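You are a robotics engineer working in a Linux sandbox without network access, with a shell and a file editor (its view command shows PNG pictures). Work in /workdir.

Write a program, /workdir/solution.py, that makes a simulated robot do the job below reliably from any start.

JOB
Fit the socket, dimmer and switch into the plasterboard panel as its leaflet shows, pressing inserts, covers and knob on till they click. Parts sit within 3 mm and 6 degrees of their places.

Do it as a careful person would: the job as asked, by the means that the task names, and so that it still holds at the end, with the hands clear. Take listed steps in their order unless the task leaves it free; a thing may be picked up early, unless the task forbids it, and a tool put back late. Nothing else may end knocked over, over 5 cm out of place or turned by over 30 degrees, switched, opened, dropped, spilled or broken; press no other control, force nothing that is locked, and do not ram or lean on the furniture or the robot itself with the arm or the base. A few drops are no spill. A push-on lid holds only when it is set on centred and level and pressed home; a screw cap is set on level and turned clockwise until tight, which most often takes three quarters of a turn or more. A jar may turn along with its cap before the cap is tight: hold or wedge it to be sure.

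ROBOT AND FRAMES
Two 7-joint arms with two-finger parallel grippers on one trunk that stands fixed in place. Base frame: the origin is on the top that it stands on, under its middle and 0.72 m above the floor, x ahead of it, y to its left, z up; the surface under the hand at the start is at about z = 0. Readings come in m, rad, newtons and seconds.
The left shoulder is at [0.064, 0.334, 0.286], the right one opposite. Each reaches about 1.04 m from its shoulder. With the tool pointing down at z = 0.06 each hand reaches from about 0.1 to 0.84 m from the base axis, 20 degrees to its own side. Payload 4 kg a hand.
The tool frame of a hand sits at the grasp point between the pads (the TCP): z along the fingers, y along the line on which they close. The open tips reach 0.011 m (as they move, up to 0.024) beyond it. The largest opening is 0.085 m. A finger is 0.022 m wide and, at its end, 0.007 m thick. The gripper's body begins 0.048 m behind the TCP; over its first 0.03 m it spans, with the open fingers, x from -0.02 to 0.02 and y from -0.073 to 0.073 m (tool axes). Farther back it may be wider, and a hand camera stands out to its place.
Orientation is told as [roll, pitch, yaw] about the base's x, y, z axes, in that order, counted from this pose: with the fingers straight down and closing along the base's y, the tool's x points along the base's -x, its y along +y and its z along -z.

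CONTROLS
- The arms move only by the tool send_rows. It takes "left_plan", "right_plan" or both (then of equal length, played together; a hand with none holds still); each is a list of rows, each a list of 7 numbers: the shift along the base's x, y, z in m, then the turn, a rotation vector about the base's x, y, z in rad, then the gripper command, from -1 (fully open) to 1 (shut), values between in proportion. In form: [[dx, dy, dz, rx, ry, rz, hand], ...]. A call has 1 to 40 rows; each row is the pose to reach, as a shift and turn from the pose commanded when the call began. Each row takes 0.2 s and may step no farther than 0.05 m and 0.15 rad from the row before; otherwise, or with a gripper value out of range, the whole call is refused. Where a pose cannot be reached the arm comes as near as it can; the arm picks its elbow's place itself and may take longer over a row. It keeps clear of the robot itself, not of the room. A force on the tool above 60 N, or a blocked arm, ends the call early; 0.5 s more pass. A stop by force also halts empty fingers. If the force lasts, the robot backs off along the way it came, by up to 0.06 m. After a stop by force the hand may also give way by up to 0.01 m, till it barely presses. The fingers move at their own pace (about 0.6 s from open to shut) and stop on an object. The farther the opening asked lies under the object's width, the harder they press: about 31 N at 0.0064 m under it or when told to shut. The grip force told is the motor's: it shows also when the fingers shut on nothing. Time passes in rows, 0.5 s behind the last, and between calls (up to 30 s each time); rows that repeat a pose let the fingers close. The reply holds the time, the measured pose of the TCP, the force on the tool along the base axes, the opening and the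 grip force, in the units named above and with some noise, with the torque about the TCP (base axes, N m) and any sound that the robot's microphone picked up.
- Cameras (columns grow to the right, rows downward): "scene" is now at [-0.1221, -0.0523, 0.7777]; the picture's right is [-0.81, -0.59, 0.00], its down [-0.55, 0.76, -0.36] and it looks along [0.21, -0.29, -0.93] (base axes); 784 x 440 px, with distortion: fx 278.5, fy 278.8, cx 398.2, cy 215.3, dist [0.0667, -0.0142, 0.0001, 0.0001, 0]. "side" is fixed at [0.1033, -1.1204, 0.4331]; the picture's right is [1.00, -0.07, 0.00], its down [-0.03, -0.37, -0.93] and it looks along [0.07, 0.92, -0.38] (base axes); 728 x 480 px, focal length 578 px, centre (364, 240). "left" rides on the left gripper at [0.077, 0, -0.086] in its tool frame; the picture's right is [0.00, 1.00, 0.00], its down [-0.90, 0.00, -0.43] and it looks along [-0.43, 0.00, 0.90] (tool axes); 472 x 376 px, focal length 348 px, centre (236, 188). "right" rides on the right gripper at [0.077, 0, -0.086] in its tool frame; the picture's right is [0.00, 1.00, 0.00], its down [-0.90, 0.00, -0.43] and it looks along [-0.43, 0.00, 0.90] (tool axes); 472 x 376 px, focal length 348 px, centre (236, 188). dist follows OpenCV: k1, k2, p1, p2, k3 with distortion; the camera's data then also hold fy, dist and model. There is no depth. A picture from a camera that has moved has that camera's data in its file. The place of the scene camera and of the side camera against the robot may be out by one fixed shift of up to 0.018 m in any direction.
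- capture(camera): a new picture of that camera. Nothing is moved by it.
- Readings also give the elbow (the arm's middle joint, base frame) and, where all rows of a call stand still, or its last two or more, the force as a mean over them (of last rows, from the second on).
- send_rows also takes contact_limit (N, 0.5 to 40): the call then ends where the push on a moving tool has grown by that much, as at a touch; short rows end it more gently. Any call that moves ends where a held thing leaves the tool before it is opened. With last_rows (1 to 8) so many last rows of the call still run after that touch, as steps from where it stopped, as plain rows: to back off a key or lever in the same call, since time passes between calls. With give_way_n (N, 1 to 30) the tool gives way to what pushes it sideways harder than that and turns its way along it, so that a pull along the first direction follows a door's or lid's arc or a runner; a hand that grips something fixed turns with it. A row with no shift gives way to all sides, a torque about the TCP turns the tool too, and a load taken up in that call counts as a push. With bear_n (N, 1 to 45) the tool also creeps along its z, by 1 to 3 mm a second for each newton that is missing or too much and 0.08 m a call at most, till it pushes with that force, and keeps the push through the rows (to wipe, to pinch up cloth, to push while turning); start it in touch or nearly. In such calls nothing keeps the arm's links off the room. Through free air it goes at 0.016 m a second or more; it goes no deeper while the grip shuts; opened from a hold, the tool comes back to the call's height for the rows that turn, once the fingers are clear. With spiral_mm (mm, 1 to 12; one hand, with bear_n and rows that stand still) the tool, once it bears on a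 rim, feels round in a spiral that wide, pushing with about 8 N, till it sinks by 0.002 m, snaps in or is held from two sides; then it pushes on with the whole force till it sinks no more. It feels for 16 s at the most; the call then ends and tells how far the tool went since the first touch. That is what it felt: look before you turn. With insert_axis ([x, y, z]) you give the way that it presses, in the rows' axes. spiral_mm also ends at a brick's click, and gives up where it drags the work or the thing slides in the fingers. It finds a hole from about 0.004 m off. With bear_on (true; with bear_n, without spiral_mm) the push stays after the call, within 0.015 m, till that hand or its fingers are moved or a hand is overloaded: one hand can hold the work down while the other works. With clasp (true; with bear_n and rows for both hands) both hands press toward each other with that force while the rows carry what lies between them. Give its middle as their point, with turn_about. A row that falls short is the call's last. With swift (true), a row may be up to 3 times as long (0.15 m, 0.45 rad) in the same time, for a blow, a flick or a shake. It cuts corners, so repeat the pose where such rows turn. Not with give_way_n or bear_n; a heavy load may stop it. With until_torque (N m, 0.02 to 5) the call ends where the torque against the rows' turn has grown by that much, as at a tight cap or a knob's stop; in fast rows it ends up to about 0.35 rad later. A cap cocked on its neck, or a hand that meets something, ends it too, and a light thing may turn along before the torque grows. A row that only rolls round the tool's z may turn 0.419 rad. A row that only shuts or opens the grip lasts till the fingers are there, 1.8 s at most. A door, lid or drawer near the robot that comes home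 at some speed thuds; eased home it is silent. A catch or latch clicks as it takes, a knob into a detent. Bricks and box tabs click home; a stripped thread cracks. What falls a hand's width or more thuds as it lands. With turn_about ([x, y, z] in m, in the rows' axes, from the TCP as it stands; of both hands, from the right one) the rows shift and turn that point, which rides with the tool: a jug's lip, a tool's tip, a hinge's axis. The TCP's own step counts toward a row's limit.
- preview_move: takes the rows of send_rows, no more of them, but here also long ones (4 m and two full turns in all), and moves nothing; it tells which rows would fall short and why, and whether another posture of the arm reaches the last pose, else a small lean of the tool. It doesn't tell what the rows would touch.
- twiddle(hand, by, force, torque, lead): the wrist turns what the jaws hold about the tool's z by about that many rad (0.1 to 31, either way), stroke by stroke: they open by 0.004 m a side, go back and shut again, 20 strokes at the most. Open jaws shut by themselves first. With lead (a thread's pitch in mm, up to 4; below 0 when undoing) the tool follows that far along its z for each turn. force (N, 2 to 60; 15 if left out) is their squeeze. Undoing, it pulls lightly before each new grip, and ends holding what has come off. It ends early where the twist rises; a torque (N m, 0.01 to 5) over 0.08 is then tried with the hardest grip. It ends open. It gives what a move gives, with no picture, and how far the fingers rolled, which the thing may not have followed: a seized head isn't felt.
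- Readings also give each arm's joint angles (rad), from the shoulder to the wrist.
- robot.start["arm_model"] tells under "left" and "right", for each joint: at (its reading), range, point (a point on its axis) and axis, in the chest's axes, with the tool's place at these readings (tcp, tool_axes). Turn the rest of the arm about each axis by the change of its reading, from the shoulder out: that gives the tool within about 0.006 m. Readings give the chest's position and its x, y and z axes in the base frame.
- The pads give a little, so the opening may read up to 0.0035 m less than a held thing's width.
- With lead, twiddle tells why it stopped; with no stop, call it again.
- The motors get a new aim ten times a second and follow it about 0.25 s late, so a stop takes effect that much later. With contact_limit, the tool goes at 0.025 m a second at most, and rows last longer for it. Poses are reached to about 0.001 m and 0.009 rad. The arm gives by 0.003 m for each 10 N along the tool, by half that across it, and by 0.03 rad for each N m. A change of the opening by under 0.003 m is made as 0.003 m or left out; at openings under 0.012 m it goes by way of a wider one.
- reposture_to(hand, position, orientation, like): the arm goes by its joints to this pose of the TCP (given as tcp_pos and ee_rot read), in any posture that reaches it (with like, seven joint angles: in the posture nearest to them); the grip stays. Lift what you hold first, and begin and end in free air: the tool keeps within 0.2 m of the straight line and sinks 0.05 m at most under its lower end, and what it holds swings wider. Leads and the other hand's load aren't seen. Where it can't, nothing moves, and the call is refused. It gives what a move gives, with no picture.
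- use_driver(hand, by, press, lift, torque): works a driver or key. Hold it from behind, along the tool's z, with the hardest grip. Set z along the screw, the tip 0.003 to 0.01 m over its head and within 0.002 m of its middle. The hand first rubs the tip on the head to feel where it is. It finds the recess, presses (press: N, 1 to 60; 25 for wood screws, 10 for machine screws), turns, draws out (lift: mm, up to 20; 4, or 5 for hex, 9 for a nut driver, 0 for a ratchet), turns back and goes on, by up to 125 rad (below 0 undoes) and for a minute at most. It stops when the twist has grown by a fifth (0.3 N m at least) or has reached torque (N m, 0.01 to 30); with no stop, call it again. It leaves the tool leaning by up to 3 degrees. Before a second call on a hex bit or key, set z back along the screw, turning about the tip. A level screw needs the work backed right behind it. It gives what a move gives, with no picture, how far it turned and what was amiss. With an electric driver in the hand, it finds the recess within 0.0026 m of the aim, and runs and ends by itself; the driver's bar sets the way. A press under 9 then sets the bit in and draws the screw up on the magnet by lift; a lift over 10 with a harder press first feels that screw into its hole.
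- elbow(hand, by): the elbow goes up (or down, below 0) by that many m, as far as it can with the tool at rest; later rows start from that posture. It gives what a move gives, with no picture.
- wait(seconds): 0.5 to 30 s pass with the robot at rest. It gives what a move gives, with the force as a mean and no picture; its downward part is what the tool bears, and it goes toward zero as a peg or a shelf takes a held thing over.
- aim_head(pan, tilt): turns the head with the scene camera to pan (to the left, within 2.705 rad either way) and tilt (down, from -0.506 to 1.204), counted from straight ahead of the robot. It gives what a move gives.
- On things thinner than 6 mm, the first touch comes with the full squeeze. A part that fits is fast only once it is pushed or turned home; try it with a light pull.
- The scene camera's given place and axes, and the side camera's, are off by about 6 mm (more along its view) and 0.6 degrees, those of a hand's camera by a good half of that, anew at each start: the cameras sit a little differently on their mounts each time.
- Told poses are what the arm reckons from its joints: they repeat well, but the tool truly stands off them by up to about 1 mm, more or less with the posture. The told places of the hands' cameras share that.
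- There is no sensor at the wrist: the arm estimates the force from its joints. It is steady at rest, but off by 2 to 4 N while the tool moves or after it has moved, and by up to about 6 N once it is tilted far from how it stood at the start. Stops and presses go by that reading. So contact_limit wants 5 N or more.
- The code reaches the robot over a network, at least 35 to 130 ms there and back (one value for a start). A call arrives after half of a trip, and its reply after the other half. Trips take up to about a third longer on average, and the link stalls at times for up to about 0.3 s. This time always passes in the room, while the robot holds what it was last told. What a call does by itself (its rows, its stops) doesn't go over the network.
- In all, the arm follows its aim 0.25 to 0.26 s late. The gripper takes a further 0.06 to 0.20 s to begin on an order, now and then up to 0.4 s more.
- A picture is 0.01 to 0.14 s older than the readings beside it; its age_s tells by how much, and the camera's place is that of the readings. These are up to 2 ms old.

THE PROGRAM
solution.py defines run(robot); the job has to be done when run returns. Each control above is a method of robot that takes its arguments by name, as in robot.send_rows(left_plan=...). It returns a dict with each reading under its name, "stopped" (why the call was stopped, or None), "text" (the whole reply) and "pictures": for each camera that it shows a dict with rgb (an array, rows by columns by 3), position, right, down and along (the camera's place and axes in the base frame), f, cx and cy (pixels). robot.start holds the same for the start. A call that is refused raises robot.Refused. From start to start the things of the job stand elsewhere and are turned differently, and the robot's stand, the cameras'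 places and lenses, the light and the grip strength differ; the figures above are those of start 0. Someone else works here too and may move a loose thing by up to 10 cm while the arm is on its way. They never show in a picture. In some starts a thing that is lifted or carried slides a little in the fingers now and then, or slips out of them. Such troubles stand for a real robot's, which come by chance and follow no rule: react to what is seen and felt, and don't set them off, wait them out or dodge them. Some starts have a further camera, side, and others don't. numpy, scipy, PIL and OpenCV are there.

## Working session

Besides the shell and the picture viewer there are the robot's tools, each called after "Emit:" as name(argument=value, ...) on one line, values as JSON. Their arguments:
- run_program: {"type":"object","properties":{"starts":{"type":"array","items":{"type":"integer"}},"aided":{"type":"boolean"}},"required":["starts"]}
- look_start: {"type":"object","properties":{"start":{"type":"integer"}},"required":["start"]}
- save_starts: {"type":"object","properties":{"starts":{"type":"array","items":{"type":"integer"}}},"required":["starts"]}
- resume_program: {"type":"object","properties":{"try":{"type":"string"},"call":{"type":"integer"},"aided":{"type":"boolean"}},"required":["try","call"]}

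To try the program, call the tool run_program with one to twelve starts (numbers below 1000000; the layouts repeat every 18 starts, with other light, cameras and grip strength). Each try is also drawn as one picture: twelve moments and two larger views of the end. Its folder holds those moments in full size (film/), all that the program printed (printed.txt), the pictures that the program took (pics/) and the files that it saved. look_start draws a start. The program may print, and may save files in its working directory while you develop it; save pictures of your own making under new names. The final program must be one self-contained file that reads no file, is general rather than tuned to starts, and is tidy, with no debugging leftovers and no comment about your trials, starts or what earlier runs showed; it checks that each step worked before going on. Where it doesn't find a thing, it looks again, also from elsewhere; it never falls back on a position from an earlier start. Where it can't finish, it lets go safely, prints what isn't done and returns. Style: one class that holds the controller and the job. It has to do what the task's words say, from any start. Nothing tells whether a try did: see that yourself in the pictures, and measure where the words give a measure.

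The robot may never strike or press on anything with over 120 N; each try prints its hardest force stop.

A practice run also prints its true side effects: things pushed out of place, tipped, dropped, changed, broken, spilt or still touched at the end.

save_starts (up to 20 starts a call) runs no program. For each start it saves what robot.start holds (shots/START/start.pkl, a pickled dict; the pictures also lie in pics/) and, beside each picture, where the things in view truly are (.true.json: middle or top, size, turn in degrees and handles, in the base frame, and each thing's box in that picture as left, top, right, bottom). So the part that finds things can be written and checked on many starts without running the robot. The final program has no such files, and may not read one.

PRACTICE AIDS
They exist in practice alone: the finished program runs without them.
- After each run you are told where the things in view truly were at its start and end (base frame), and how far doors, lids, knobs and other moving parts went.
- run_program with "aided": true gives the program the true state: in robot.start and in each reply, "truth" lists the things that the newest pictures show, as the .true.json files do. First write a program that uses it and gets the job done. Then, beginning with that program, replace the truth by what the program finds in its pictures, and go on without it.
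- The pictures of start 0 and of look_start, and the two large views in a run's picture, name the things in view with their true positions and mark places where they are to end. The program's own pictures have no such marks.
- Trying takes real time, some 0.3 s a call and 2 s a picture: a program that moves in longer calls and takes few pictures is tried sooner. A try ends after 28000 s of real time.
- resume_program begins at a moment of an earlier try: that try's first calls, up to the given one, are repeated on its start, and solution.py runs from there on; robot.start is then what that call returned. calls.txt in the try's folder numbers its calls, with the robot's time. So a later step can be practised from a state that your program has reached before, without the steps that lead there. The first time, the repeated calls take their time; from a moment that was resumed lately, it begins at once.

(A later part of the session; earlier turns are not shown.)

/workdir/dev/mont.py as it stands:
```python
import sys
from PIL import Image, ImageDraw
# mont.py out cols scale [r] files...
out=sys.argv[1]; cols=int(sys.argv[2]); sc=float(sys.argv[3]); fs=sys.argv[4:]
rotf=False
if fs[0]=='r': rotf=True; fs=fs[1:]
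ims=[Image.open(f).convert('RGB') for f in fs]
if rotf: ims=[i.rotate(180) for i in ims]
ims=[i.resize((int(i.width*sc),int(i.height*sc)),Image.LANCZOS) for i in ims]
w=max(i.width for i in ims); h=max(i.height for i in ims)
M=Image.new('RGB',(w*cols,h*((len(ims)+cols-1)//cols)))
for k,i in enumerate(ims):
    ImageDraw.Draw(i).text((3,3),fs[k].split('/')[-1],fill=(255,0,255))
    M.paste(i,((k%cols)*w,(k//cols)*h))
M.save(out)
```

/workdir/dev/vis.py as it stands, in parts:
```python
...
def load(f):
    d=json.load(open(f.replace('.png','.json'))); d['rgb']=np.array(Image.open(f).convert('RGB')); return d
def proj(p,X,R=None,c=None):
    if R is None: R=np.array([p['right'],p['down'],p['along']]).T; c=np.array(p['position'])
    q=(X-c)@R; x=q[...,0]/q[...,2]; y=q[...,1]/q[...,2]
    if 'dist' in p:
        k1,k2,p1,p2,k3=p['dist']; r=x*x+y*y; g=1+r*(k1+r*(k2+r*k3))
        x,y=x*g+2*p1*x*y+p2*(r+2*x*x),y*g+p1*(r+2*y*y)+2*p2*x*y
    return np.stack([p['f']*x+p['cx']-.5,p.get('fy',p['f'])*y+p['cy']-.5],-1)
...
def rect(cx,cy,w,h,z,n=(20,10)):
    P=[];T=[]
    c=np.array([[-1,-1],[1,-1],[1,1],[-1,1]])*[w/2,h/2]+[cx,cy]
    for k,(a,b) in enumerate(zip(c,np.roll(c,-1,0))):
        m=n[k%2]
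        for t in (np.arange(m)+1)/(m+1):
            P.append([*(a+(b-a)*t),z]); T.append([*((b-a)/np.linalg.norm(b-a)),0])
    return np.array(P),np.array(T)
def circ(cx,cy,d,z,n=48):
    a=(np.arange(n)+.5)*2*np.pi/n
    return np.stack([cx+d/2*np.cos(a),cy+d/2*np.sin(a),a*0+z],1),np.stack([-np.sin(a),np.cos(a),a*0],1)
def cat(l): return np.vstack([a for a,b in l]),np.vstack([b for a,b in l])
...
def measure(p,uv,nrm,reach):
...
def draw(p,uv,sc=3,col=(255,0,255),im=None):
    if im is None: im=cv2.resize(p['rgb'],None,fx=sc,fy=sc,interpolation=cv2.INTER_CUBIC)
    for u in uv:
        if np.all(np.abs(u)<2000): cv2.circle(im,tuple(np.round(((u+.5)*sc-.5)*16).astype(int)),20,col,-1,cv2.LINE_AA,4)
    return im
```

View /workdir/pics/a.png

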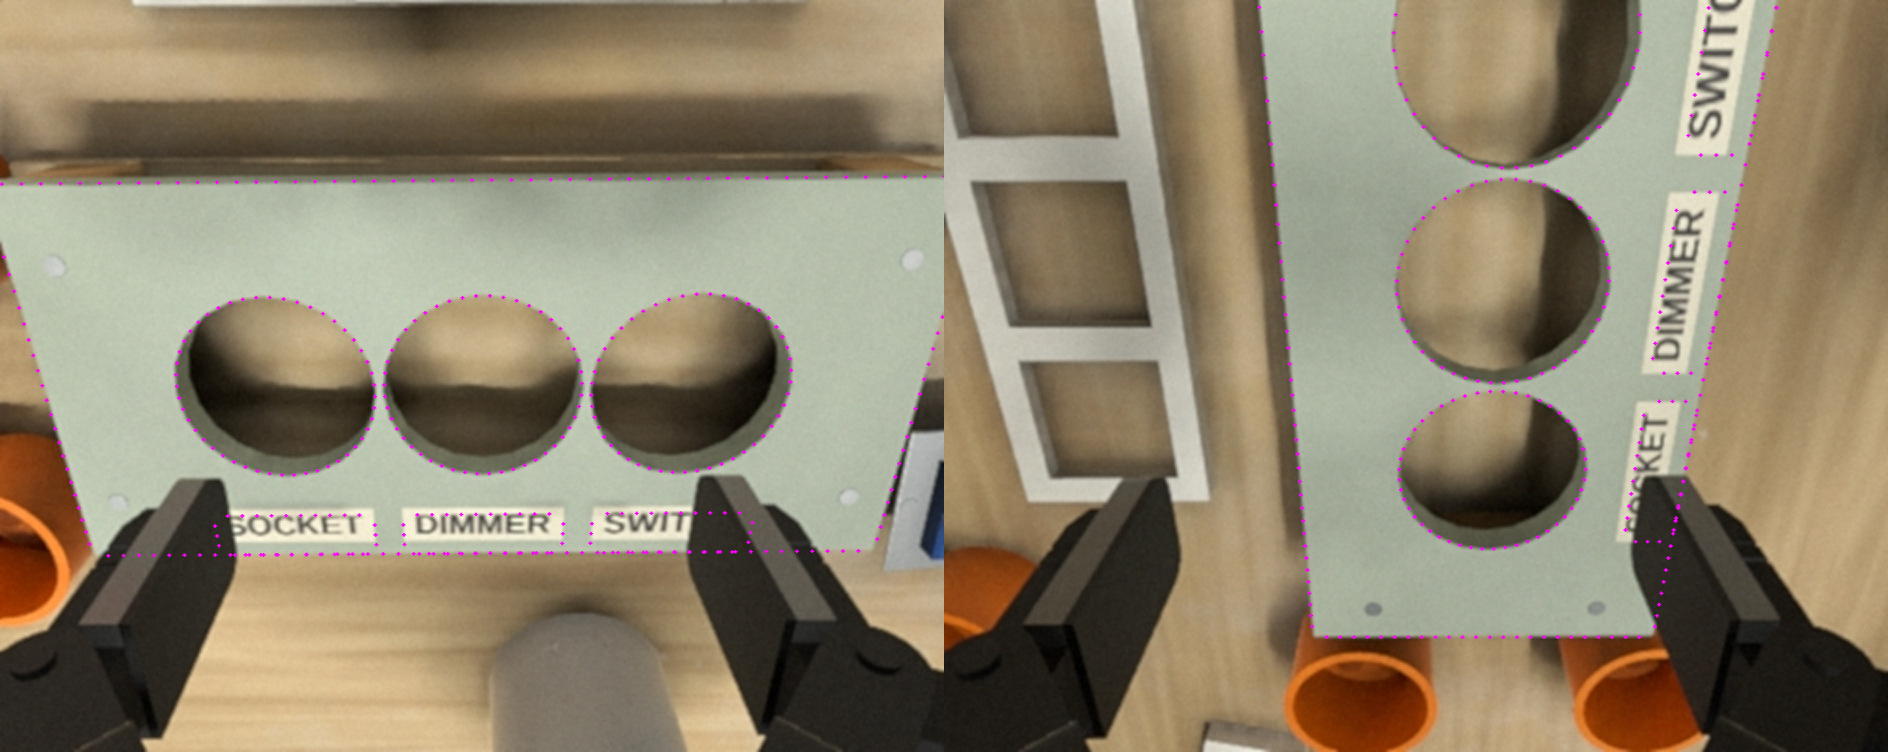

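```bash
cd /workdir; cat > dev/base.py <<'E'
import numpy as np, cv2, time, os, pickle
from scipy.spatial.transform import Rotation as Rot
np.set_printoptions(precision=4,suppress=True,linewidth=200)
R0=np.diag([-1.,1.,-1.])
def rot(rpy): return Rot.from_euler('xyz',rpy).as_matrix()@R0
def tool(yaw,lean=0): return Rot.from_euler('z',yaw).as_matrix()@Rot.from_euler('y',lean).as_matrix()@R0
def tip(w): return 0.011+np.sqrt(0.0571**2-(0.0376-(0.085-w)/2)**2)-0.043
class B:
    def __init__(s,robot):
        s.r=robot; s.last=robot.start; s.grip={'left':-1,'right':-1}; s.cmd={h:s.pose(h) for h in s.grip}; s.log=[]
    def pose(s,h): return np.array(s.last[h+'_tcp_pos']), rot(s.last[h+'_ee_rot'])
    def upd(s,r):
        s.last={**s.last,**r}
        return r
    def say(s,h,tag,r,p=None,R=None):
        p1,R1=s.pose(h)
        ex=[l for l in r['text'].split('\n') if not l.startswith(('left','right','chest','head','time'))]
        e='' if p is None else f'err {np.round((p1-p)*1000,1)} {np.round(Rot.from_matrix(R1@R.T).as_rotvec()*1000)}'
        print(f"{s.last['time']:.1f}",tag,h,p1,e,'F',s.last[h+'_ft_force'],'w',s.last[h+'_opening'],s.last[h+'_finger_force'],ex or '')
    def move(s,h,p,R=None,w=None,step=0.04,hold=0,**kw):
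        p0,Ra=s.cmd[h]; p=np.array(p,float)
        if R is None: R=Ra
        if w is not None: s.grip[h]=float(np.clip(1-2*w/0.085,-1,1))
        d=p-p0; v=Rot.from_matrix(R@Ra.T).as_rotvec()
        n=int(max(1,np.ceil(np.linalg.norm(d)/step),np.ceil(np.linalg.norm(v)/0.13)))
        rows=[list(map(float,[*(d*k/n),*(v*k/n),s.grip[h]])) for k in range(1,n+1)]
        rows+=rows[-1:]*hold
        r=s.upd(s.r.send_rows(**{h+'_plan':rows},**kw))
        s.cmd[h]=(p,R)
        if r['stopped'] or 'bear_n' in kw: s.cmd[h]=(np.array([p[0],p[1],s.pose(h)[0][2]]) if 'spiral_mm' not in kw else s.pose(h)[0],R)
        s.say(h,'move',r,p,R)
        return r
    def by(s,h,d,**kw): return s.move(h,s.cmd[h][0]+d,**kw)
    def settle(s,h,n=2):
        p,R=s.cmd[h]
        for i in range(n):
            s.cmd[h]=s.pose(h); s.move(h,p,R,hold=1)
    def cap(s,c):
        r=s.upd(s.r.capture(camera=c))
        s.log.append((c,{k:v for k,v in s.last.items() if k not in('pictures','arm_model')},r['pictures'][c]))
        pickle.dump(s.log,open('log.pkl','wb'))
        return r['pictures'][c]
    def truth(s,name): return [(t['centre'],t['yaw'],t['tilt']) for t in s.last['truth'] if t['name']==name]
E
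cat dev/base.py > solution.py; cat >> solution.py <<'E'
def run(robot):
    b=B(robot); h='left'
    b.move('right',[0.15,-0.62,0.36])
    C=np.array([0.2595,-0.2804]); ax=np.array([0.002,-1])
    R=tool(np.pi/2)
    b.move(h,[0.35,-0.08,0.25],R)
    b.move(h,[0.26,-0.155,0.09],R,w=0)
    b.move(h,[0.26,-0.155,0.06],R,step=0.003,contact_limit=5)
    b.move(h,[0.26,-0.155,0.14],R,w=0.085)
    for k,(x,y) in enumerate([(0.18,-0.077),(0.313,-0.076),(0.496,-0.101)]):
        R=tool(np.pi/2, 0.0 if k==2 else 0.1)
        z=0.047-0.012+tip(0.067)
        off=-R[:,2]*tip(0.067)
        b.move(h,np.array([x,y,0.12])+off,R,w=0.085)
        b.cap(h)
        b.move(h,np.array([x,y,0.035])+off,R); b.settle(h,1)
        b.by(h,[0,0,0],w=0,hold=3)
        b.cap(h)
        b.by(h,[0,0,0.08])
        t=C+ax*0.071*(1-k)
        b.move(h,np.array([*t,0.115])+off)
        b.move(h,np.array([*t,0.092])+off,hold=1)
        b.settle(h,3)
        b.cap(h)
        r=b.by(h,[0,0,-0.035],step=0.003,contact_limit=6)
        if r['stopped']:
            b.by(h,[0,0,0],bear_n=10,spiral_mm=3,hold=2,insert_axis=[0,0,-1])
        b.cap(h)
        b.by(h,[0,0,0],w=0.078,hold=2)
        b.by(h,[0,0,0.07])
        b.cap(h); print(b.truth('wall box'))
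    b.cap('side')
E
cat > dev/last.sh <<'E'
R=$(ls -d runs/* | tail -1); echo $R; cut -c1-${1:-420} $R/printed.txt
E
```

```text
(no output)
```

Emit:
run_program(starts=[0], aided=true)

```text
start 0: the program ran to its end; ended at 70 s after 60 calls; force stops 0; side effects: none; picture: runs/008_start0/film.png
truly, at the start (base frame, m): wall box middle [0.18, -0.077, 0.024], turned -109.0 degrees; wall box middle [0.313, -0.076, 0.024], turned -74.0 degrees; wall box middle [0.496, -0.101, 0.024], turned -74.0 degrees; triple frame middle [0.42, -0.278, 0.006], turned -90.0 degrees; socket insert middle [0.442, -0.521, 0.02], turned -82.0 degrees; dimmer insert middle [0.194, -0.488, 0.028], turned -86.0 degrees; switch insert middle [0.336, -0.509, 0.02], turned -104.0 degrees; socket cover middle [0.272, 0.079, 0.007], turned -79.0 degrees; dimmer cover middle [0.109, -0.565, 0.007], turned -94.0 degrees; switch rocker middle [0.382, 0.022, 0.007], turned -106.0 degrees; dimmer knob middle [0.321, -0.637, 0.008], turned -76.0 degrees; worn stator middle [0.34, 0.155, 0.05], turned -90.0 degrees; panel leaflet middle [0.662, -0.22, 0.133], turned -91.0 degrees; wing nut middle [0.43, 0.17, 0.012], turned -120.0 degrees; new stator middle [0.24, 0.16, 0.05], turned -90.0 degrees
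truly, at the end (base frame, m): wall box middle [0.259, -0.351, 0.034], turned -108.0 degrees; wall box middle [0.259, -0.281, 0.034], turned -74.0 degrees; wall box middle [0.26, -0.208, 0.034], turned -81.0 degrees; triple frame middle [0.42, -0.278, 0.006], turned -90.0 degrees; socket insert middle [0.442, -0.521, 0.02], turned -82.0 degrees; dimmer insert middle [0.194, -0.488, 0.028], turned -86.0 degrees; switch insert middle [0.336, -0.509, 0.02], turned -104.0 degrees; socket cover middle [0.272, 0.079, 0.007], turned -79.0 degrees; dimmer cover middle [0.109, -0.565, 0.007], turned -94.0 degrees; switch rocker middle [0.382, 0.022, 0.007], turned -106.0 degrees; dimmer knob middle [0.321, -0.637, 0.008], turned -76.0 degrees; new stator middle [0.24, 0.16, 0.05], turned -90.0 degrees; worn stator middle [0.34, 0.155, 0.05], turned -90.0 degrees; panel leaflet middle [0.662, -0.22, 0.133], turned -91.0 degrees; wing nut middle [0.43, 0.17, 0.012], turned -120.0 degrees
0.2794  0.1333] err [-0.4 -0.7  1. ] [-3.  2. -2.] F [-0.8, 0.0, -1.0] w 0.0668 30.6 
38.3 move left [ 0.2604 -0.2788  0.1098] err [ 0.9 -0.1  0.5] [-3.  2. -2.] F [-1.1, 0.0, -1.1] w 0.0668 30.6 
39.4 move left [ 0.2589 -0.279   0.1092] err [-0.6 -0.3 -0.1] [ 4. -5. -1.] F [-0.1, 0.5, -0.6] w 0.0668 31.1 
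40.4 move left [ 0.2598 -0.2787  0.1091] err [ 0.3 -0.  -0.2] [-1.  2. -1.] F [-0.2, 0.9, -1.0] w 0.0668 30.4 
41.4 move left [ 0.2599 -0.2786  0.1089] err [ 0.4  0.1 -0.4] [-1.  2. -1.] F [-0.1, 1.0, -0.9] w 0.0668 31.1 
44.6 move left [ 0.2594 -0.2784  0.0744] err [-0.1  0.3  0.1] [-1.  2. -1.] F [0.9, 0.8, 0.2] w 0.0668 30.4 
46.2 move left [ 0.2592 -0.2783  0.0744] err [-0.3  0.4  0.1] [-1.  2.  9.] F [0.9, 0.7, 0.3] w 0.0789 0.0 
47.2 move left [ 0.2591 -0.2776  0.1448] err [-0.4  1.1  0.5] [-1.  2.  9.] F [-0.6, 0.0, -1.7] w 0.0789 0.1 
[([0.259, -0.351, 0.034], -108.0, 0), ([0.259, -0.281, 0.034], -74.0, 0), ([0.496, -0.101, 0.024], -74.0, 0)]
50.4 move left [ 0.4954 -0.102   0.1376] err [-0.6 -1.   0.2] [ 0. -2.  1.] F [-1.3, 0.7, -0.2] w 0.0852 0.1 
52.5 move left [ 0.4953 -0.1012  0.0535] err [-0.7 -0.2  1.1] [ 0. -2.  1.] F [0.5, 0.8, 0.0] w 0.0852 0.0 
53.5 move left [ 0.4963 -0.1004  0.0522] err [ 0.3  0.6 -0.2] [ 0. -2.  1.] F [-0.1, 0.5, 0.3] w 0.0852 0.2 
55.4 move left [ 0.4965 -0.1005  0.0525] err [0.5 0.5 0.1] [-2. -2.  1.] F [-0.6, 1.0, 2.6] w 0.0668 30.4 
57.3 move left [ 0.4963 -0.1006  0.131 ] err [ 0.3  0.4 -1.4] [ 0. -2.  1.] F [-0.3, 0.0, 0.2] w 0.0668 30.4 
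59.3 move left [ 0.26  -0.209  0.131] err [ 0.6  0.4 -1.4] [-1.  2.  3.] F [0.0, 1.0, -1.3] w 0.0668 31.1 
60.4 move left [ 0.2595 -0.2093  0.108 ] err [ 0.1  0.1 -1.4] [-3.  4.  2.] F [-1.4, -0.4, -0.2] w 0.0668 30.7 
61.4 move left [ 0.26   -0.2091  0.1098] err [0.6 0.3 0.4] [ 2. -4.  1.] F [-1.5, -0.2, -0.7] w 0.0668 30.3 
62.5 move left [ 0.259  -0.2097  0.1095] err [-0.4 -0.3  0.1] [ 2. -4.  1.] F [-1.1, 0.4, -0.7] w 0.0668 30.6 
63.5 move left [ 0.2596 -0.2092  0.109 ] err [ 0.2  0.2 -0.4] [-4.  4.  3.] F [-1.2, 0.4, 0.1] w 0.0668 30.7 
66.7 move left [ 0.2593 -0.2088  0.0737] err [-0.1  0.6 -0.7] [-4.  4.  1.] F [-0.9, -0.3, 0.1] w 0.0668 30.5 
68.4 move left [ 0.2593 -0.209   0.0739] err [-0.1  0.4 -0.5] [-4.  4.  1.] F [-0.9, -0.5, 0.1] w 0.0789 0.1 
69.5 move left [ 0.2591 -0.2092  0.1448] err [-0.3  0.2  0.4] [-5.  4.  1.] F [-0.6, 1.4, -1.5] w 0.0789 0.0 
[([0.259, -0.351, 0.034], -108.0, 0), ([0.259, -0.281, 0.034], -74.0, 0), ([0.26, -0.208, 0.034], -81.0, 0)]
```

```bash
cd /workdir; sh dev/last.sh; R=$(ls -d runs/* | tail -1); python3 dev/mont.py pics/b.png 5 0.8 r $(ls $R/pics/*left.png | grep -v 000_)
```

```text
runs/008_start0
1.0 move right [ 0.1497 -0.6196  0.3602] err [-0.3  0.4  0.2] [-2. -2. -0.] F [-1.7, -0.9, -1.1] w 0.0852 0.2 
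4.3 move left [ 0.3506 -0.0799  0.2497] err [ 0.6  0.1 -0.3] [-0.  1.  3.] F [0.2, 0.7, -1.3] w 0.0852 0.0 
5.9 move left [ 0.2601 -0.1548  0.0897] err [ 0.1  0.2 -0.3] [5. 0. 5.] F [1.2, 0.1, 0.4] w 0.0 21.8 
7.7 move left [ 0.2601 -0.1548  0.0794] err [ 0.1  0.2 19.4] [3. 0. 5.] F [0.4, -0.5, 2.2] w 0.0 22.6 ["stopped in row 6 (left hand): the force on the tool changed by as much as was asked; the commanded pose now lies on the row's line, as far along as the tool got"]
8.7 move left [ 0.2599 -0.1555  0.141 ] err [-0.1 -0.5  1. ] [-3. -2.  3.] F [-0.8, -0.2, -0.8] w 0.0852 0.0 
9.9 move left [ 0.1798 -0.0749  0.1373] err [-0.2  0.4 -0. ] [-1. -1.  0.] F [-0.3, -0.4, 0.3] w 0.0852 0.0 
11.3 move left [ 0.18   -0.0753  0.052 ] err [ 0.  -0.  -0.3] [4. 0. 0.] F [-2.0, 0.4, -1.0] w 0.0852 0.1 
12.4 move left [ 0.1802 -0.0748  0.0526] err [0.2 0.5 0.3] [2. 0. 0.] F [-1.8, 0.3, -0.9] w 0.0852 0.1 
14.0 move left [ 0.1799 -0.0749  0.0528] err [-0.1  0.4  0.5] [-5. -3.  1.] F [-1.5, 0.9, -1.3] w 0.0668 31.0 
15.2 move left [ 0.1806 -0.0754  0.1333] err [ 0.6 -0.1  1. ] [-5. -3.  1.] F [-0.5, 0.8, -1.7] w 0.0668 30.6 
17.6 move left [ 0.2603 -0.3497  0.1316] err [ 0.7 -0.  -0.7] [-3. -2.  1.] F [-0.6, 0.8, -0.5] w 0.0668 30.9 
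18.6 move left [ 0.2592 -0.3493  0.1098] err [-0.4  0.4  0.5] [-3. -3.  1.] F [-0.9, 0.1, -0.8] w 0.0668 31.4 
19.7 move left [ 0.26   -0.3503  0.1086] err [ 0.4 -0.6 -0.7] [4. 2. 2.] F [-0.5, 0.0, -0.4] w 0.0668 31.0 
20.7 move left [ 0.2594 -0.3492  0.1098] err [-0.2  0.5  0.5] [-3. -3.  1.] F [0.0, 0.2, -1.2] w 0.0668 31.0 
21.7 move left [ 0.2598 -0.3501  0.1099] err [ 0.2 -0.4  0.6] [3. 2. 2.] F [-0.2, 1.0, -1.1] w 0.0668 30.4 
24.9 move left [ 0.2599 -0.3493  0.0741] err [ 0.3  0.4 -0.2] [4. 2. 2.] F [-1.5, 0.6, 0.8] w 0.0668 30.6 
26.5 move left [ 0.2601 -0.3493  0.0743] err [ 0.5  0.4 -0. ] [3. 2. 2.] F [-1.5, 0.6, 1.1] w 0.078 0.2 
27.5 move left [ 0.26   -0.3494  0.1448] err [0.4 0.3 0.5] [3. 2. 2.] F [-1.6, 0.7, -0.9] w 0.078 0.0 
[([0.259, -0.351, 0.034], -108.0, 0), ([0.313, -0.076, 0.024], -74.0, 0), ([0.496, -0.101, 0.024], -74.0, 0)]
29.9 move left [ 0.3131 -0.0741  0.1375] err [0.1 0.2 0.2] [-7.  4. -2.] F [-2.4, 0.6, -1.2] w 0.0848 0.1 
31.3 move left [ 0.3131 -0.0744  0.0517] err [ 0.1 -0.1 -0.6] [-1.  3. -2.] F [0.6, 0.6, 0.7] w 0.0848 0.1 
32.3 move left [ 0.3132 -0.0745  0.0533] err [ 0.2 -0.2  1. ] [-3.  2. -2.] F [1.0, 0.4, -0.1] w 0.0848 0.0 
34.1 move left [ 0.3132 -0.0746  0.0533] err [ 0.2 -0.3  1. ] [-3.  4. -2.] F [0.8, 0.8, -0.2] w 0.0668 30.4 
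35.3 move left [ 0.3131 -0.0741  0.1331] err [0.1 0.2 0.8] [-3.  2. -2.] F [0.3, 0.4, -0.8] w 0.0668 31.0 
37.3 move left [ 0.2591 -0.2794  0.1333] err [-0.4 -0.7  1. ] [-3.  2. -2.] F [-0.8, 0.0, -1.0] w 0.0668 30.6 
38.3 move left [ 0.2604 -0.2788  0.1098] err [ 0.9 -0.1  0.5] [-3.  2. -2.] F [-1.1, 0.0, -1.1] w 0.0668 30.6 
39.4 move left [ 0.2589 -0.279   0.1092] err [-0.6 -0.3 -0.1] [ 4. -5. -1.] F [-0.1, 0.5, -0.6] w 0.0668 31.1 
40.4 move left [ 0.2598 -0.2787  0.1091] err [ 0.3 -0.  -0.2] [-1.  2. -1.] F [-0.2, 0.9, -1.0] w 0.0668 30.4 
41.4 move left [ 0.2599 -0.2786  0.1089] err [ 0.4  0.1 -0.4] [-1.  2. -1.] F [-0.1, 1.0, -0.9] w 0.0668 31.1 
44.6 move left [ 0.2594 -0.2784  0.0744] err [-0.1  0.3  0.1] [-1.  2. -1.] F [0.9, 0.8, 0.2] w 0.0668 30.4 
46.2 move left [ 0.2592 -0.2783  0.0744] err [-0.3  0.4  0.1] [-1.  2.  9.] F [0.9, 0.7, 0.3] w 0.0789 0.0 
47.2 move left [ 0.2591 -0.2776  0.1448] err [-0.4  1.1  0.5] [-1.  2.  9.] F [-0.6, 0.0, -1.7] w 0.0789 0.1 
[([0.259, -0.351, 0.034], -108.0, 0), ([0.259, -0.281, 0.034], -74.0, 0), ([0.496, -0.101, 0.024], -74.0, 0)]
50.4 move left [ 0.4954 -0.102   0.1376] err [-0.6 -1.   0.2] [ 0. -2.  1.] F [-1.3, 0.7, -0.2] w 0.0852 0.1 
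52.5 move left [ 0.4953 -0.1012  0.0535] err [-0.7 -0.2  1.1] [ 0. -2.  1.] F [0.5, 0.8, 0.0] w 0.0852 0.0 
53.5 move left [ 0.4963 -0.1004  0.0522] err [ 0.3  0.6 -0.2] [ 0. -2.  1.] F [-0.1, 0.5, 0.3] w 0.0852 0.2 
55.4 move left [ 0.4965 -0.1005  0.0525] err [0.5 0.5 0.1] [-2. -2.  1.] F [-0.6, 1.0, 2.6] w 0.0668 30.4 
57.3 move left [ 0.4963 -0.1006  0.131 ] err [ 0.3  0.4 -1.4] [ 0. -2.  1.] F [-0.3, 0.0, 0.2] w 0.0668 30.4 
59.3 move left [ 0.26  -0.209  0.131] err [ 0.6  0.4 -1.4] [-1.  2.  3.] F [0.0, 1.0, -1.3] w 0.0668 31.1 
60.4 move left [ 0.2595 -0.2093  0.108 ] err [ 0.1  0.1 -1.4] [-3.  4.  2.] F [-1.4, -0.4, -0.2] w 0.0668 30.7 
61.4 move left [ 0.26   -0.2091  0.1098] err [0.6 0.3 0.4] [ 2. -4.  1.] F [-1.5, -0.2, -0.7] w 0.0668 30.3 
62.5 move left [ 0.259  -0.2097  0.1095] err [-0.4 -0.3  0.1] [ 2. -4.  1.] F [-1.1, 0.4, -0.7] w 0.0668 30.6 
63.5 move left [ 0.2596 -0.2092  0.109 ] err [ 0.2  0.2 -0.4] [-4.  4.  3.] F [-1.2, 0.4, 0.1] w 0.0668 30.7 
66.7 move left [ 0.2593 -0.2088  0.0737] err [-0.1  0.6 -0.7] [-4.  4.  1.] F [-0.9, -0.3, 0.1] w 0.0668 30.5 
68.4 move left [ 0.2593 -0.209   0.0739] err [-0.1  0.4 -0.5] [-4.  4.  1.] F [-0.9, -0.5, 0.1] w 0.0789 0.1 
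69.5 move left [ 0.2591 -0.2092  0.1448] err [-0.3  0.2  0.4] [-5.  4.  1.] F [-0.6, 1.4, -1.5] w 0.0789 0.0 
[([0.259, -0.351, 0.034], -108.0, 0), ([0.259, -0.281, 0.034], -74.0, 0), ([0.26, -0.208, 0.034], -81.0, 0)]
```

View /workdir/pics/b.png

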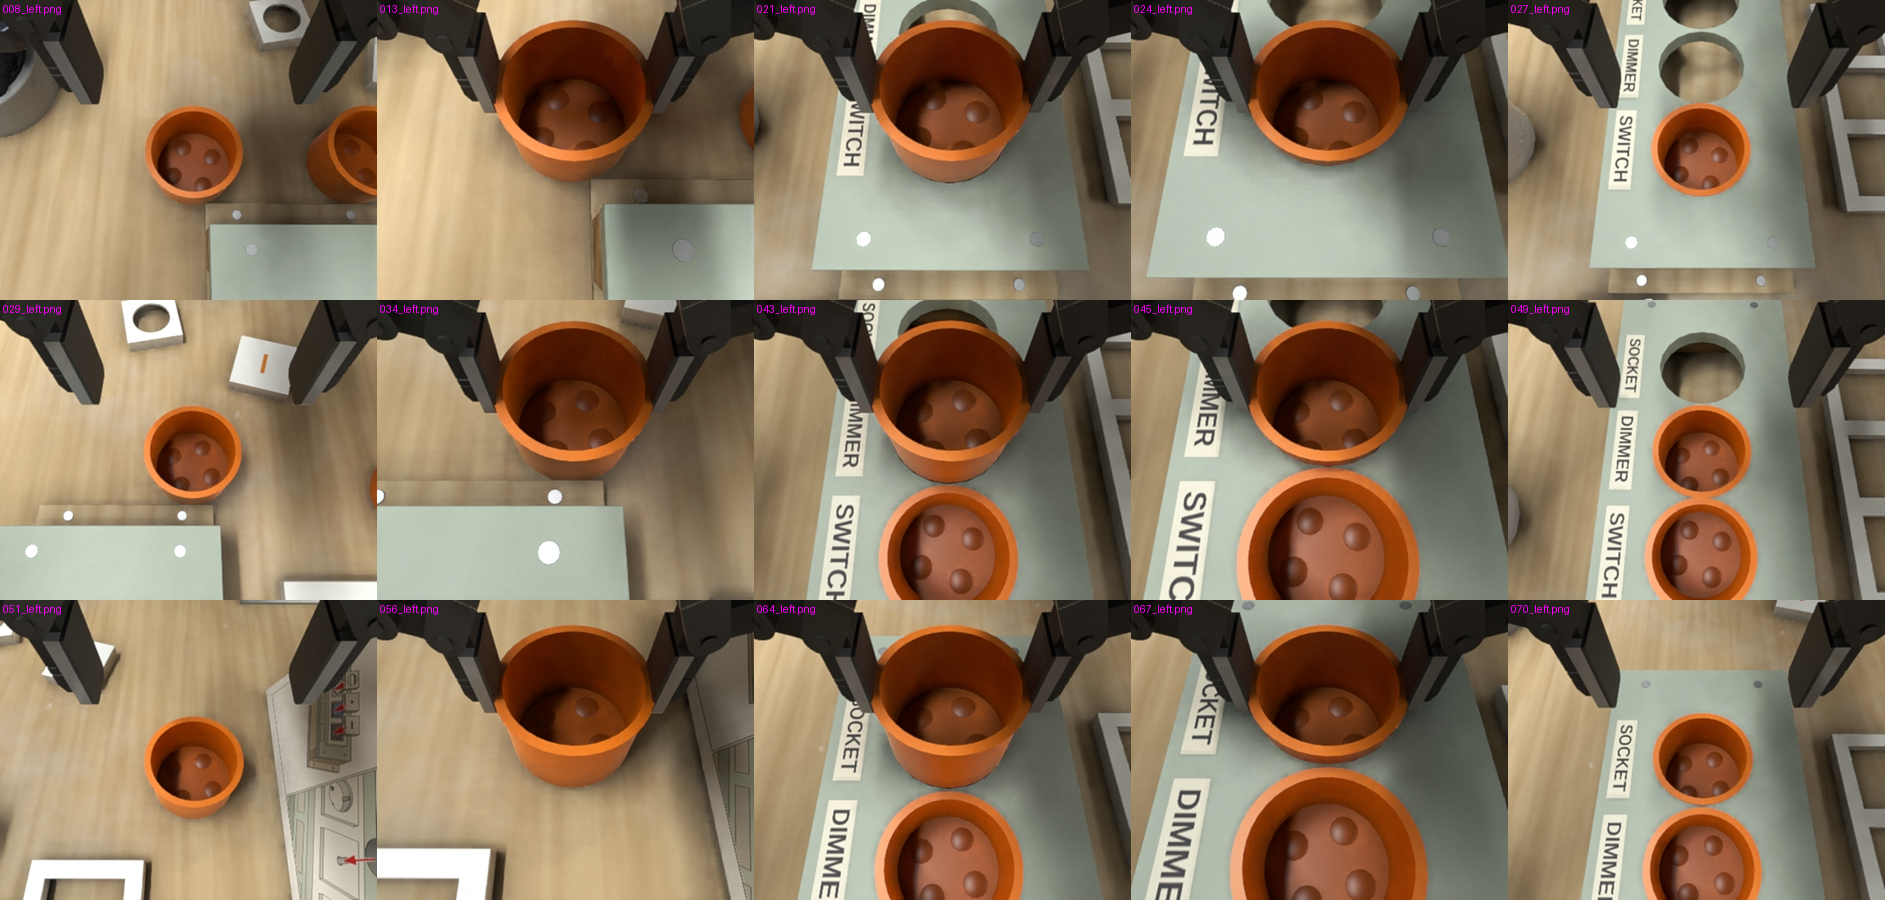

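```bash
cd /workdir; cat > dev/ba2.py <<'E'
import sys,glob; sys.path.insert(0,'dev')
from vis import *
np.set_printoptions(precision=4,suppress=True,linewidth=200)
def cam(x,p):
    R=np.array([p['right'],p['down'],p['along']]).T; c=np.array(p['position'])
    return R@Rot.from_rotvec(x[3:6]).as_matrix(),c+R@x[:3]
def fit(views,x,pts,cams,reaches=(8,6,5,4,3,2,2),out=None):
    for reach in reaches:
        obs=[]; P,T=pts(x)
        for p in views:
            R,c=cams(x,p); uv=proj(p,P,R,c); t=proj(p,P+1e-4*T,R,c)-uv; t/=np.linalg.norm(t,axis=1)[:,None]
            n=np.stack([t[:,1],-t[:,0]],1); d,ok,g=measure(p,uv,n,reach); obs.append((ok,uv+d[:,None]*n,n))
        def res(x):
            P,T=pts(x)
            return np.concatenate([((proj(p,P,*cams(x,p))-m)*n).sum(1)[ok] for p,(ok,m,n) in zip(views,obs)])
        s=least_squares(res,x,loss='cauchy',f_scale=reach/6,x_scale=0.001); x=s.x
    if out is not None:
        for p in views[:4]:
            uv=proj(p,pts(x)[0],*cams(x,p)); c=np.clip(uv.mean(0),100,[372,276]).astype(int)
            out.append(draw(p,uv,2)[2*c[1]-200:2*c[1]+200,2*c[0]-200:2*c[0]+200])
    return x,np.median(np.abs(s.fun))
def place(m,x):
    Rz=Rot.from_euler('z',x[2]).as_matrix(); return m[0]@Rz.T+[x[0],x[1],0],m[1]@Rz.T
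V=[p for h,r,p in pickle.load(open('runs/007_start0/log.pkl','rb'))[8:]]+[load(f'runs/005_start0/pics/{k}_right.png') for k in('027','029')]
def pan(x):
    s=x[9:]; z=s[3]
    return place(cat([rect(0,0,.3004,.1404,z,(50,24))]+[circ(k*0.071,0,.0677,z) for k in (-1,0,1)]+[rect(k*0.071,s[0],s[1],s[2],z+0.0003,(10,3)) for k in (-1,0,1)]),x)
out=[]
x,e=fit(V,np.array([0.2595,-0.2804,-1.569,0.002,0.002,-0.008,0.005,0,0.004,-0.056,0.06,0.016,0.056]),pan,lambda x,p:cam(x[3:9],p),(5,4,3,2,2),out=None)
print(x,e); K=x[3:9]; cs=lambda x,p:cam(K,p)
g=lambda r,ks:[load(f'runs/{r}_start0/pics/{k}_right.png') for k in ks]
print('socket',fit(g('005',['034'])+g('006',['011','008']),np.array([0.442,-0.521,np.radians(-82),.07,.03,.044,.038,.04]),lambda x:place(cat([rect(0,0,x[3],x[3],x[4],(15,15)),circ(0,0,x[5],x[7]),circ(0,0,x[6],x[7])]),x),cs,out=out))
print('switch',fit(g('005',['036'])+g('006',['011','008']),np.array([0.336,-0.509,np.radians(-104),.07,.03,.044,.04,.03,.012]),lambda x:place(cat([rect(0,0,x[3],x[3],x[4],(15,15)),rect(0,0,x[5],x[5],x[6],(12,12)),rect(0,0,x[7],x[8],x[6],(8,4))]),x),cs,out=out))
print('dimmer',fit(g('006',['003','006']),np.array([0.194,-0.488,np.radians(-86),.07,.03,.044,.04]),lambda x:place(cat([rect(0,0,x[3],x[3],x[4],(15,15)),rect(0,0,x[5],x[5],x[6],(12,12))]),x),cs,out=out))
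print('frame',fit(g('005',['024','031','027'])+V[3:8],np.array([0.42,-0.278,np.radians(-90),.223,.081,.056,.012]),lambda x:place(cat([rect(0,0,x[3],x[4],x[6],(40,15))]+[rect(k*.071,0,x[5],x[5],x[6],(10,10)) for k in (-1,0,1)]),x),cs,out=out))
print('dcover',fit(g('006',['018','003','006']),np.array([0.109,-0.565,np.radians(-94),.055,.008,.014]),lambda x:place(cat([rect(0,0,x[3],x[3],x[5],(15,15)),circ(0,0,x[4],x[5],16)]),x),cs,out=out))
print('knob',fit(g('006',['014']),np.array([0.321,-0.637,0,.035]),lambda x:place(circ(0,0,x[3],.016),x),cs,out=out))
print('scover',fit([load('runs/006_start0/pics/031_left.png')],np.array([0.272,0.079,np.radians(-79),.055,.04]),lambda x:place(cat([rect(0,0,x[3],x[3],.014,(15,15)),circ(0,0,x[4],.014)]),x),lambda x,p:cam(np.zeros(6),p),out=out))
print('rocker',fit([load('runs/006_start0/pics/028_left.png')],np.array([0.382,0.022,np.radians(-106),.055,.02,.004]),lambda x:place(cat([rect(0,0,x[3],x[3],.014,(15,15)),rect(0,0,x[4],x[5],.014,(8,2))]),x),lambda x,p:cam(np.zeros(6),p),out=out))
print('box',fit([load(f'runs/006_start0/pics/0{k}_left.png') for k in (23,25)],np.array([0.313,-0.076,0,.07,.06,.047]),lambda x:place(cat([circ(0,0,x[3],x[5]),circ(0,0,x[4],x[5])]),x),lambda x,p:cam(np.zeros(6),p),out=out))
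while len(out)%5: out.append(out[0]*0)
Image.fromarray(np.vstack([np.hstack(out[i:i+5]) for i in range(0,len(out),5)])).save('pics/a.png')
E
python3 dev/ba2.py
```

```text
[ 0.2594 -0.2804 -1.5695  0.002   0.0026 -0.0084  0.0068  0.0005  0.0052 -0.0562  0.0603  0.0153  0.0563] 0.20286174324680128
socket (array([ 0.4418, -0.5213, -1.4243,  0.0702,  0.0289,  0.0442,  0.0378,  0.0405]), np.float64(0.11491781817649327))
switch (array([ 0.3358, -0.5091, -1.8195,  0.0699,  0.0293,  0.0429,  0.0414,  0.0311,  0.0134]), np.float64(0.33196985919708816))
dimmer (array([ 0.1933, -0.4882, -1.4919,  0.0702,  0.029 ,  0.0437,  0.0379]), np.float64(0.17451215568032238))
frame (array([ 0.4191, -0.2781, -1.5708,  0.2229,  0.0811,  0.056 ,  0.0124]), np.float64(0.20601248304785988))
dcover (array([ 0.1082, -0.5657, -1.6369,  0.0548,  0.0086,  0.0145]), np.float64(0.1986021789354812))
knob (array([ 0.3206, -0.6396,  1.4655,  0.3219]), np.float64(nan))
scover (array([ 0.2707,  0.0756, -1.3767,  0.0537,  0.0369]), np.float64(0.11126831043194894))
rocker (array([ 0.3806,  0.0188, -1.8441,  0.0536,  0.0209,  0.0032]), np.float64(0.12432448479700708))
box (array([ 0.3104, -0.0793, -0.5983,  0.571 ,  0.457 ,  0.052 ]), np.float64(nan))
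numpy/_core/fromnumeric.py:3860: RuntimeWarning: Mean of empty slice.
  return _methods._mean(a, axis=axis, dtype=dtype,
numpy/_core/_methods.py:144: RuntimeWarning: invalid value encountered in scalar divide
  ret = ret.dtype.type(ret / rcount)
```

View /workdir/pics/a.png

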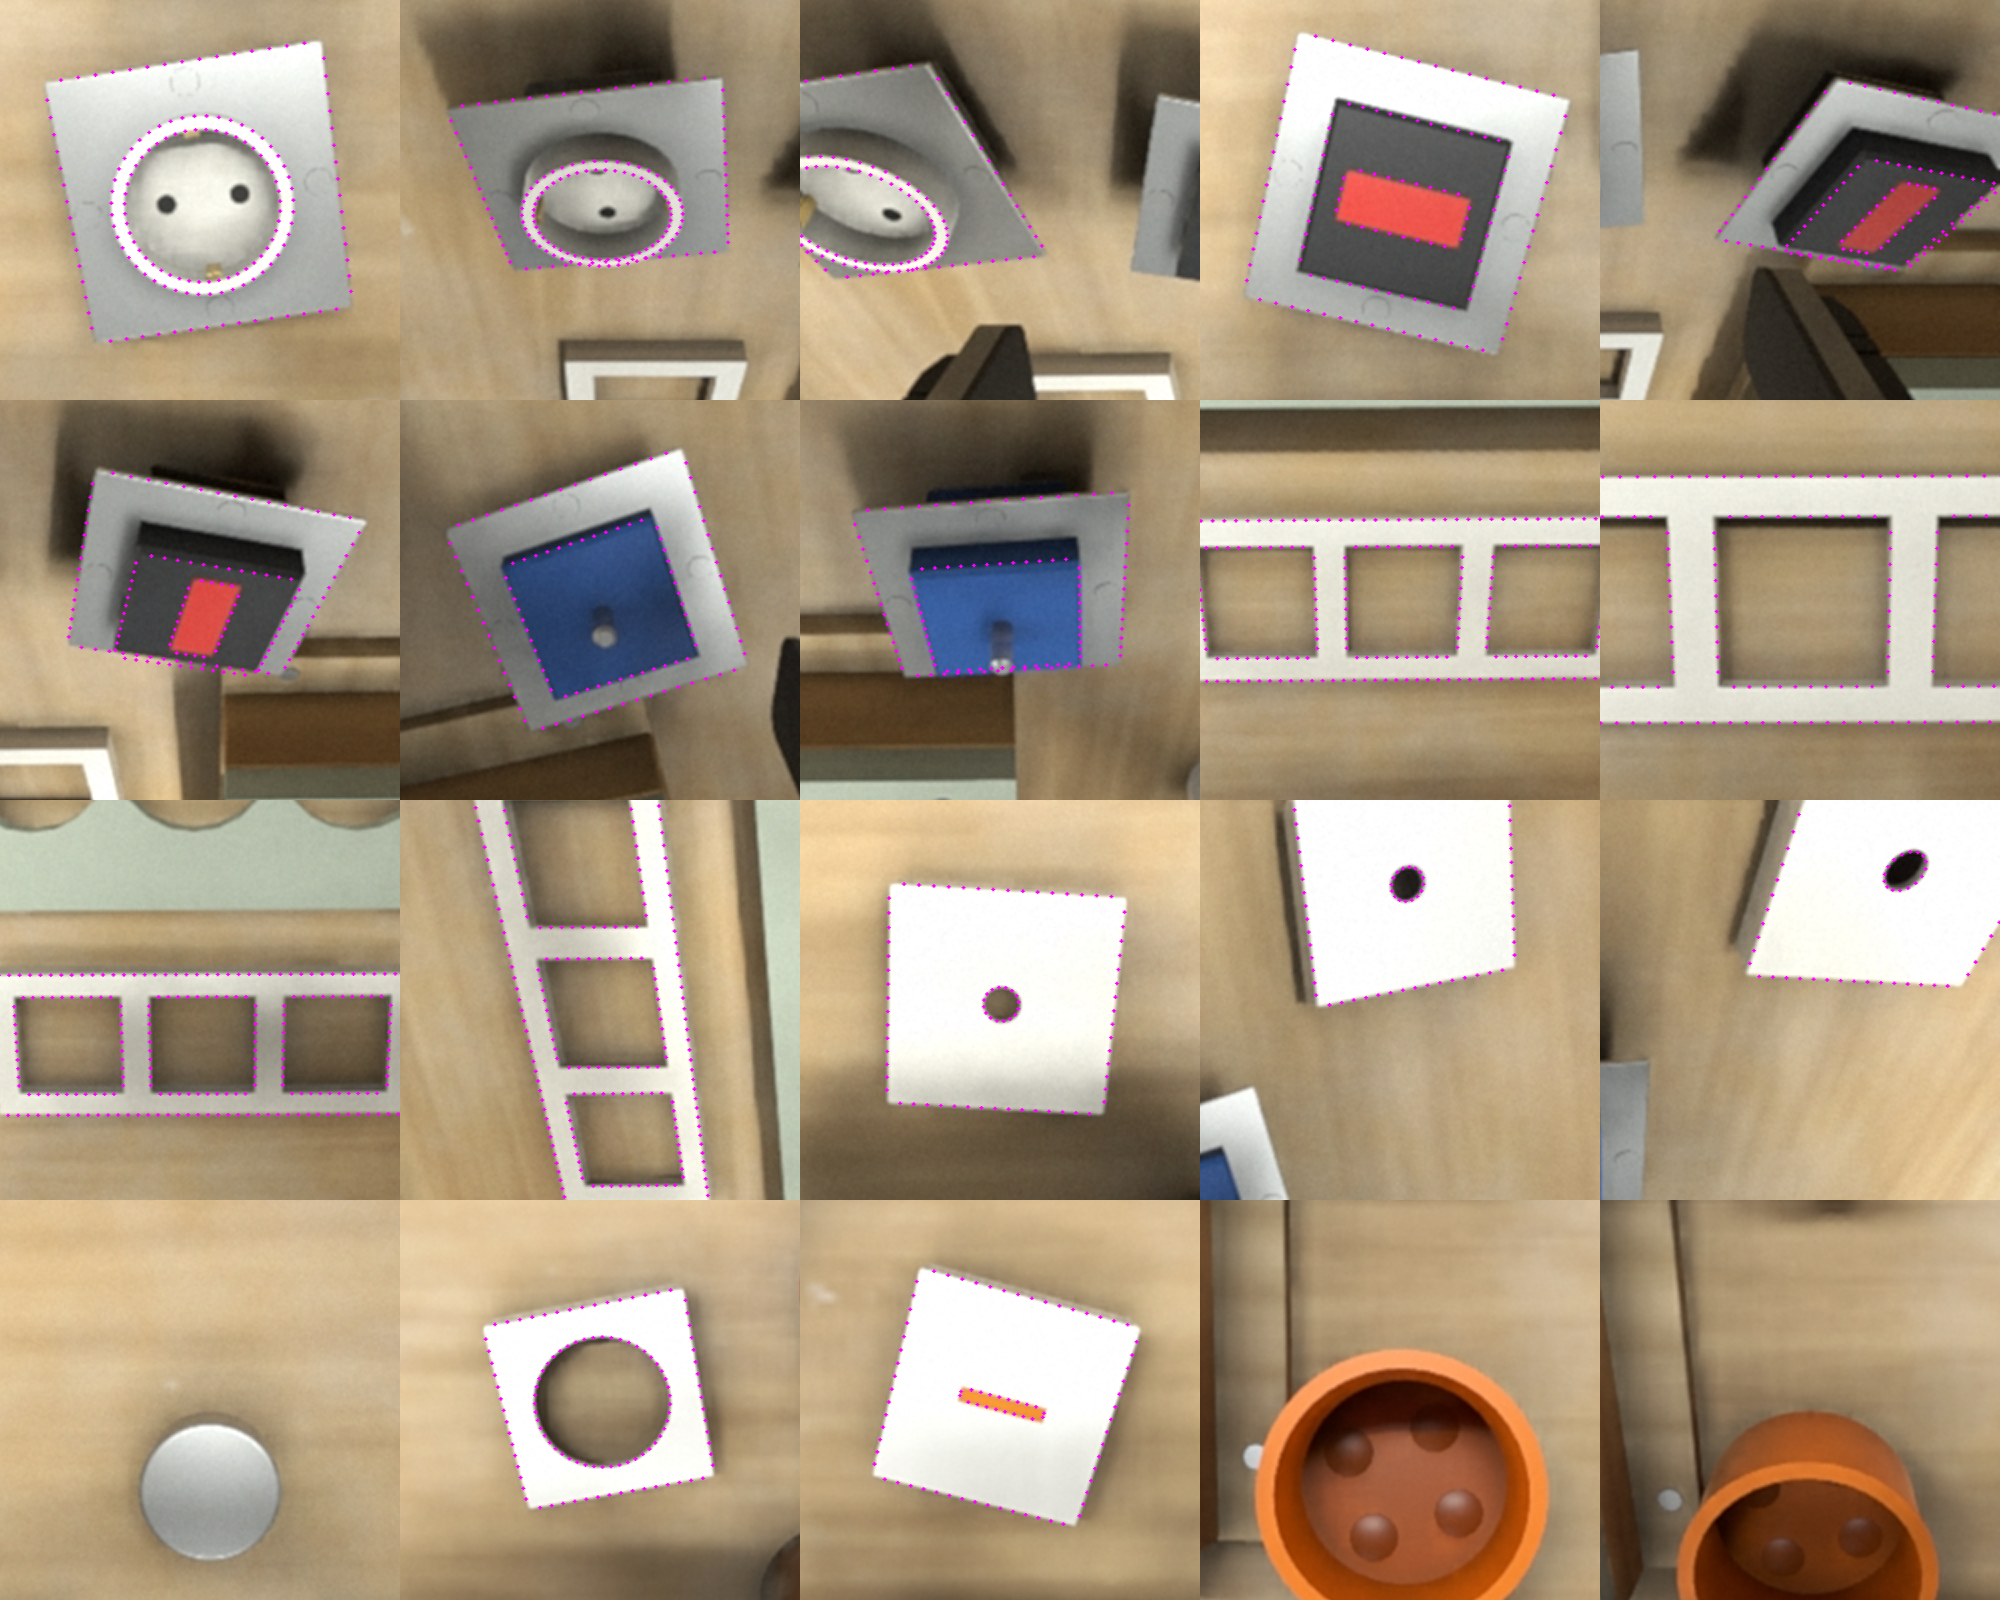

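```bash
cd /workdir; tail -3 runs/008_start0/calls.txt; cat dev/base.py > solution.py; cat >> solution.py <<'E'
def run(robot):
    b=B(robot); h='right'
    b.move('left',[0.35,0.2,0.35])
    C=np.array([0.2595,-0.2804]); ax=np.array([0.002,-1])
    b.move(h,[0.3,-0.55,0.25],tool(1.5))
    b.move(h,[0.3,-0.55,0.25],tool(3.1))
    for k,(x,y,yaw) in enumerate([(0.4418,-0.5213,-1.4243),(0.1933,-0.4882,-1.4919),(0.3358,-0.5091,-1.8195)]):
        lean=[0,-0.2,-0.15][k]
        R=tool(yaw+1.5*np.pi,lean)
        zt=0.0305+0.011*abs(np.sin(lean))
        off=-R[:,2]*tip(0.044)
        b.move(h,np.array([x,y,0.11])+off,R,w=0.06)
        b.move(h,np.array([x,y,zt])+off,R,hold=1)
        b.by(h,[0,0,0],w=0,hold=3)
        b.cap(h)
        b.by(h,[0,0,0.09])
        t=C+ax*0.071*(k-1)
        R=tool(np.pi+0.002,lean); off=-R[:,2]*tip(0.044)
        b.move(h,np.array([*t,zt+0.09])+off,R)
        b.move(h,np.array([*t,zt+0.062])+off,hold=1)
        b.cap(h)
        r=b.by(h,[0,0,-0.04],step=0.003,contact_limit=6)
        b.cap(h)
        for i in range(8):
            r=b.by(h,[0,0,-0.0015],step=0.001,hold=2)
            if b.last['right_ft_force'][2]>32: break
        b.cap(h)
        b.by(h,[0,0,0],w=0.06,hold=2)
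        b.by(h,[0,0,0.07])
        b.cap(h); print([(t['name'],t['centre'],t['yaw'],t['tilt']) for t in b.last['truth'] if 'insert' in t['name']])
    b.cap('side')
E
```

```text
58 69.5 s send_rows
59 69.6 s capture
60 69.7 s capture
```

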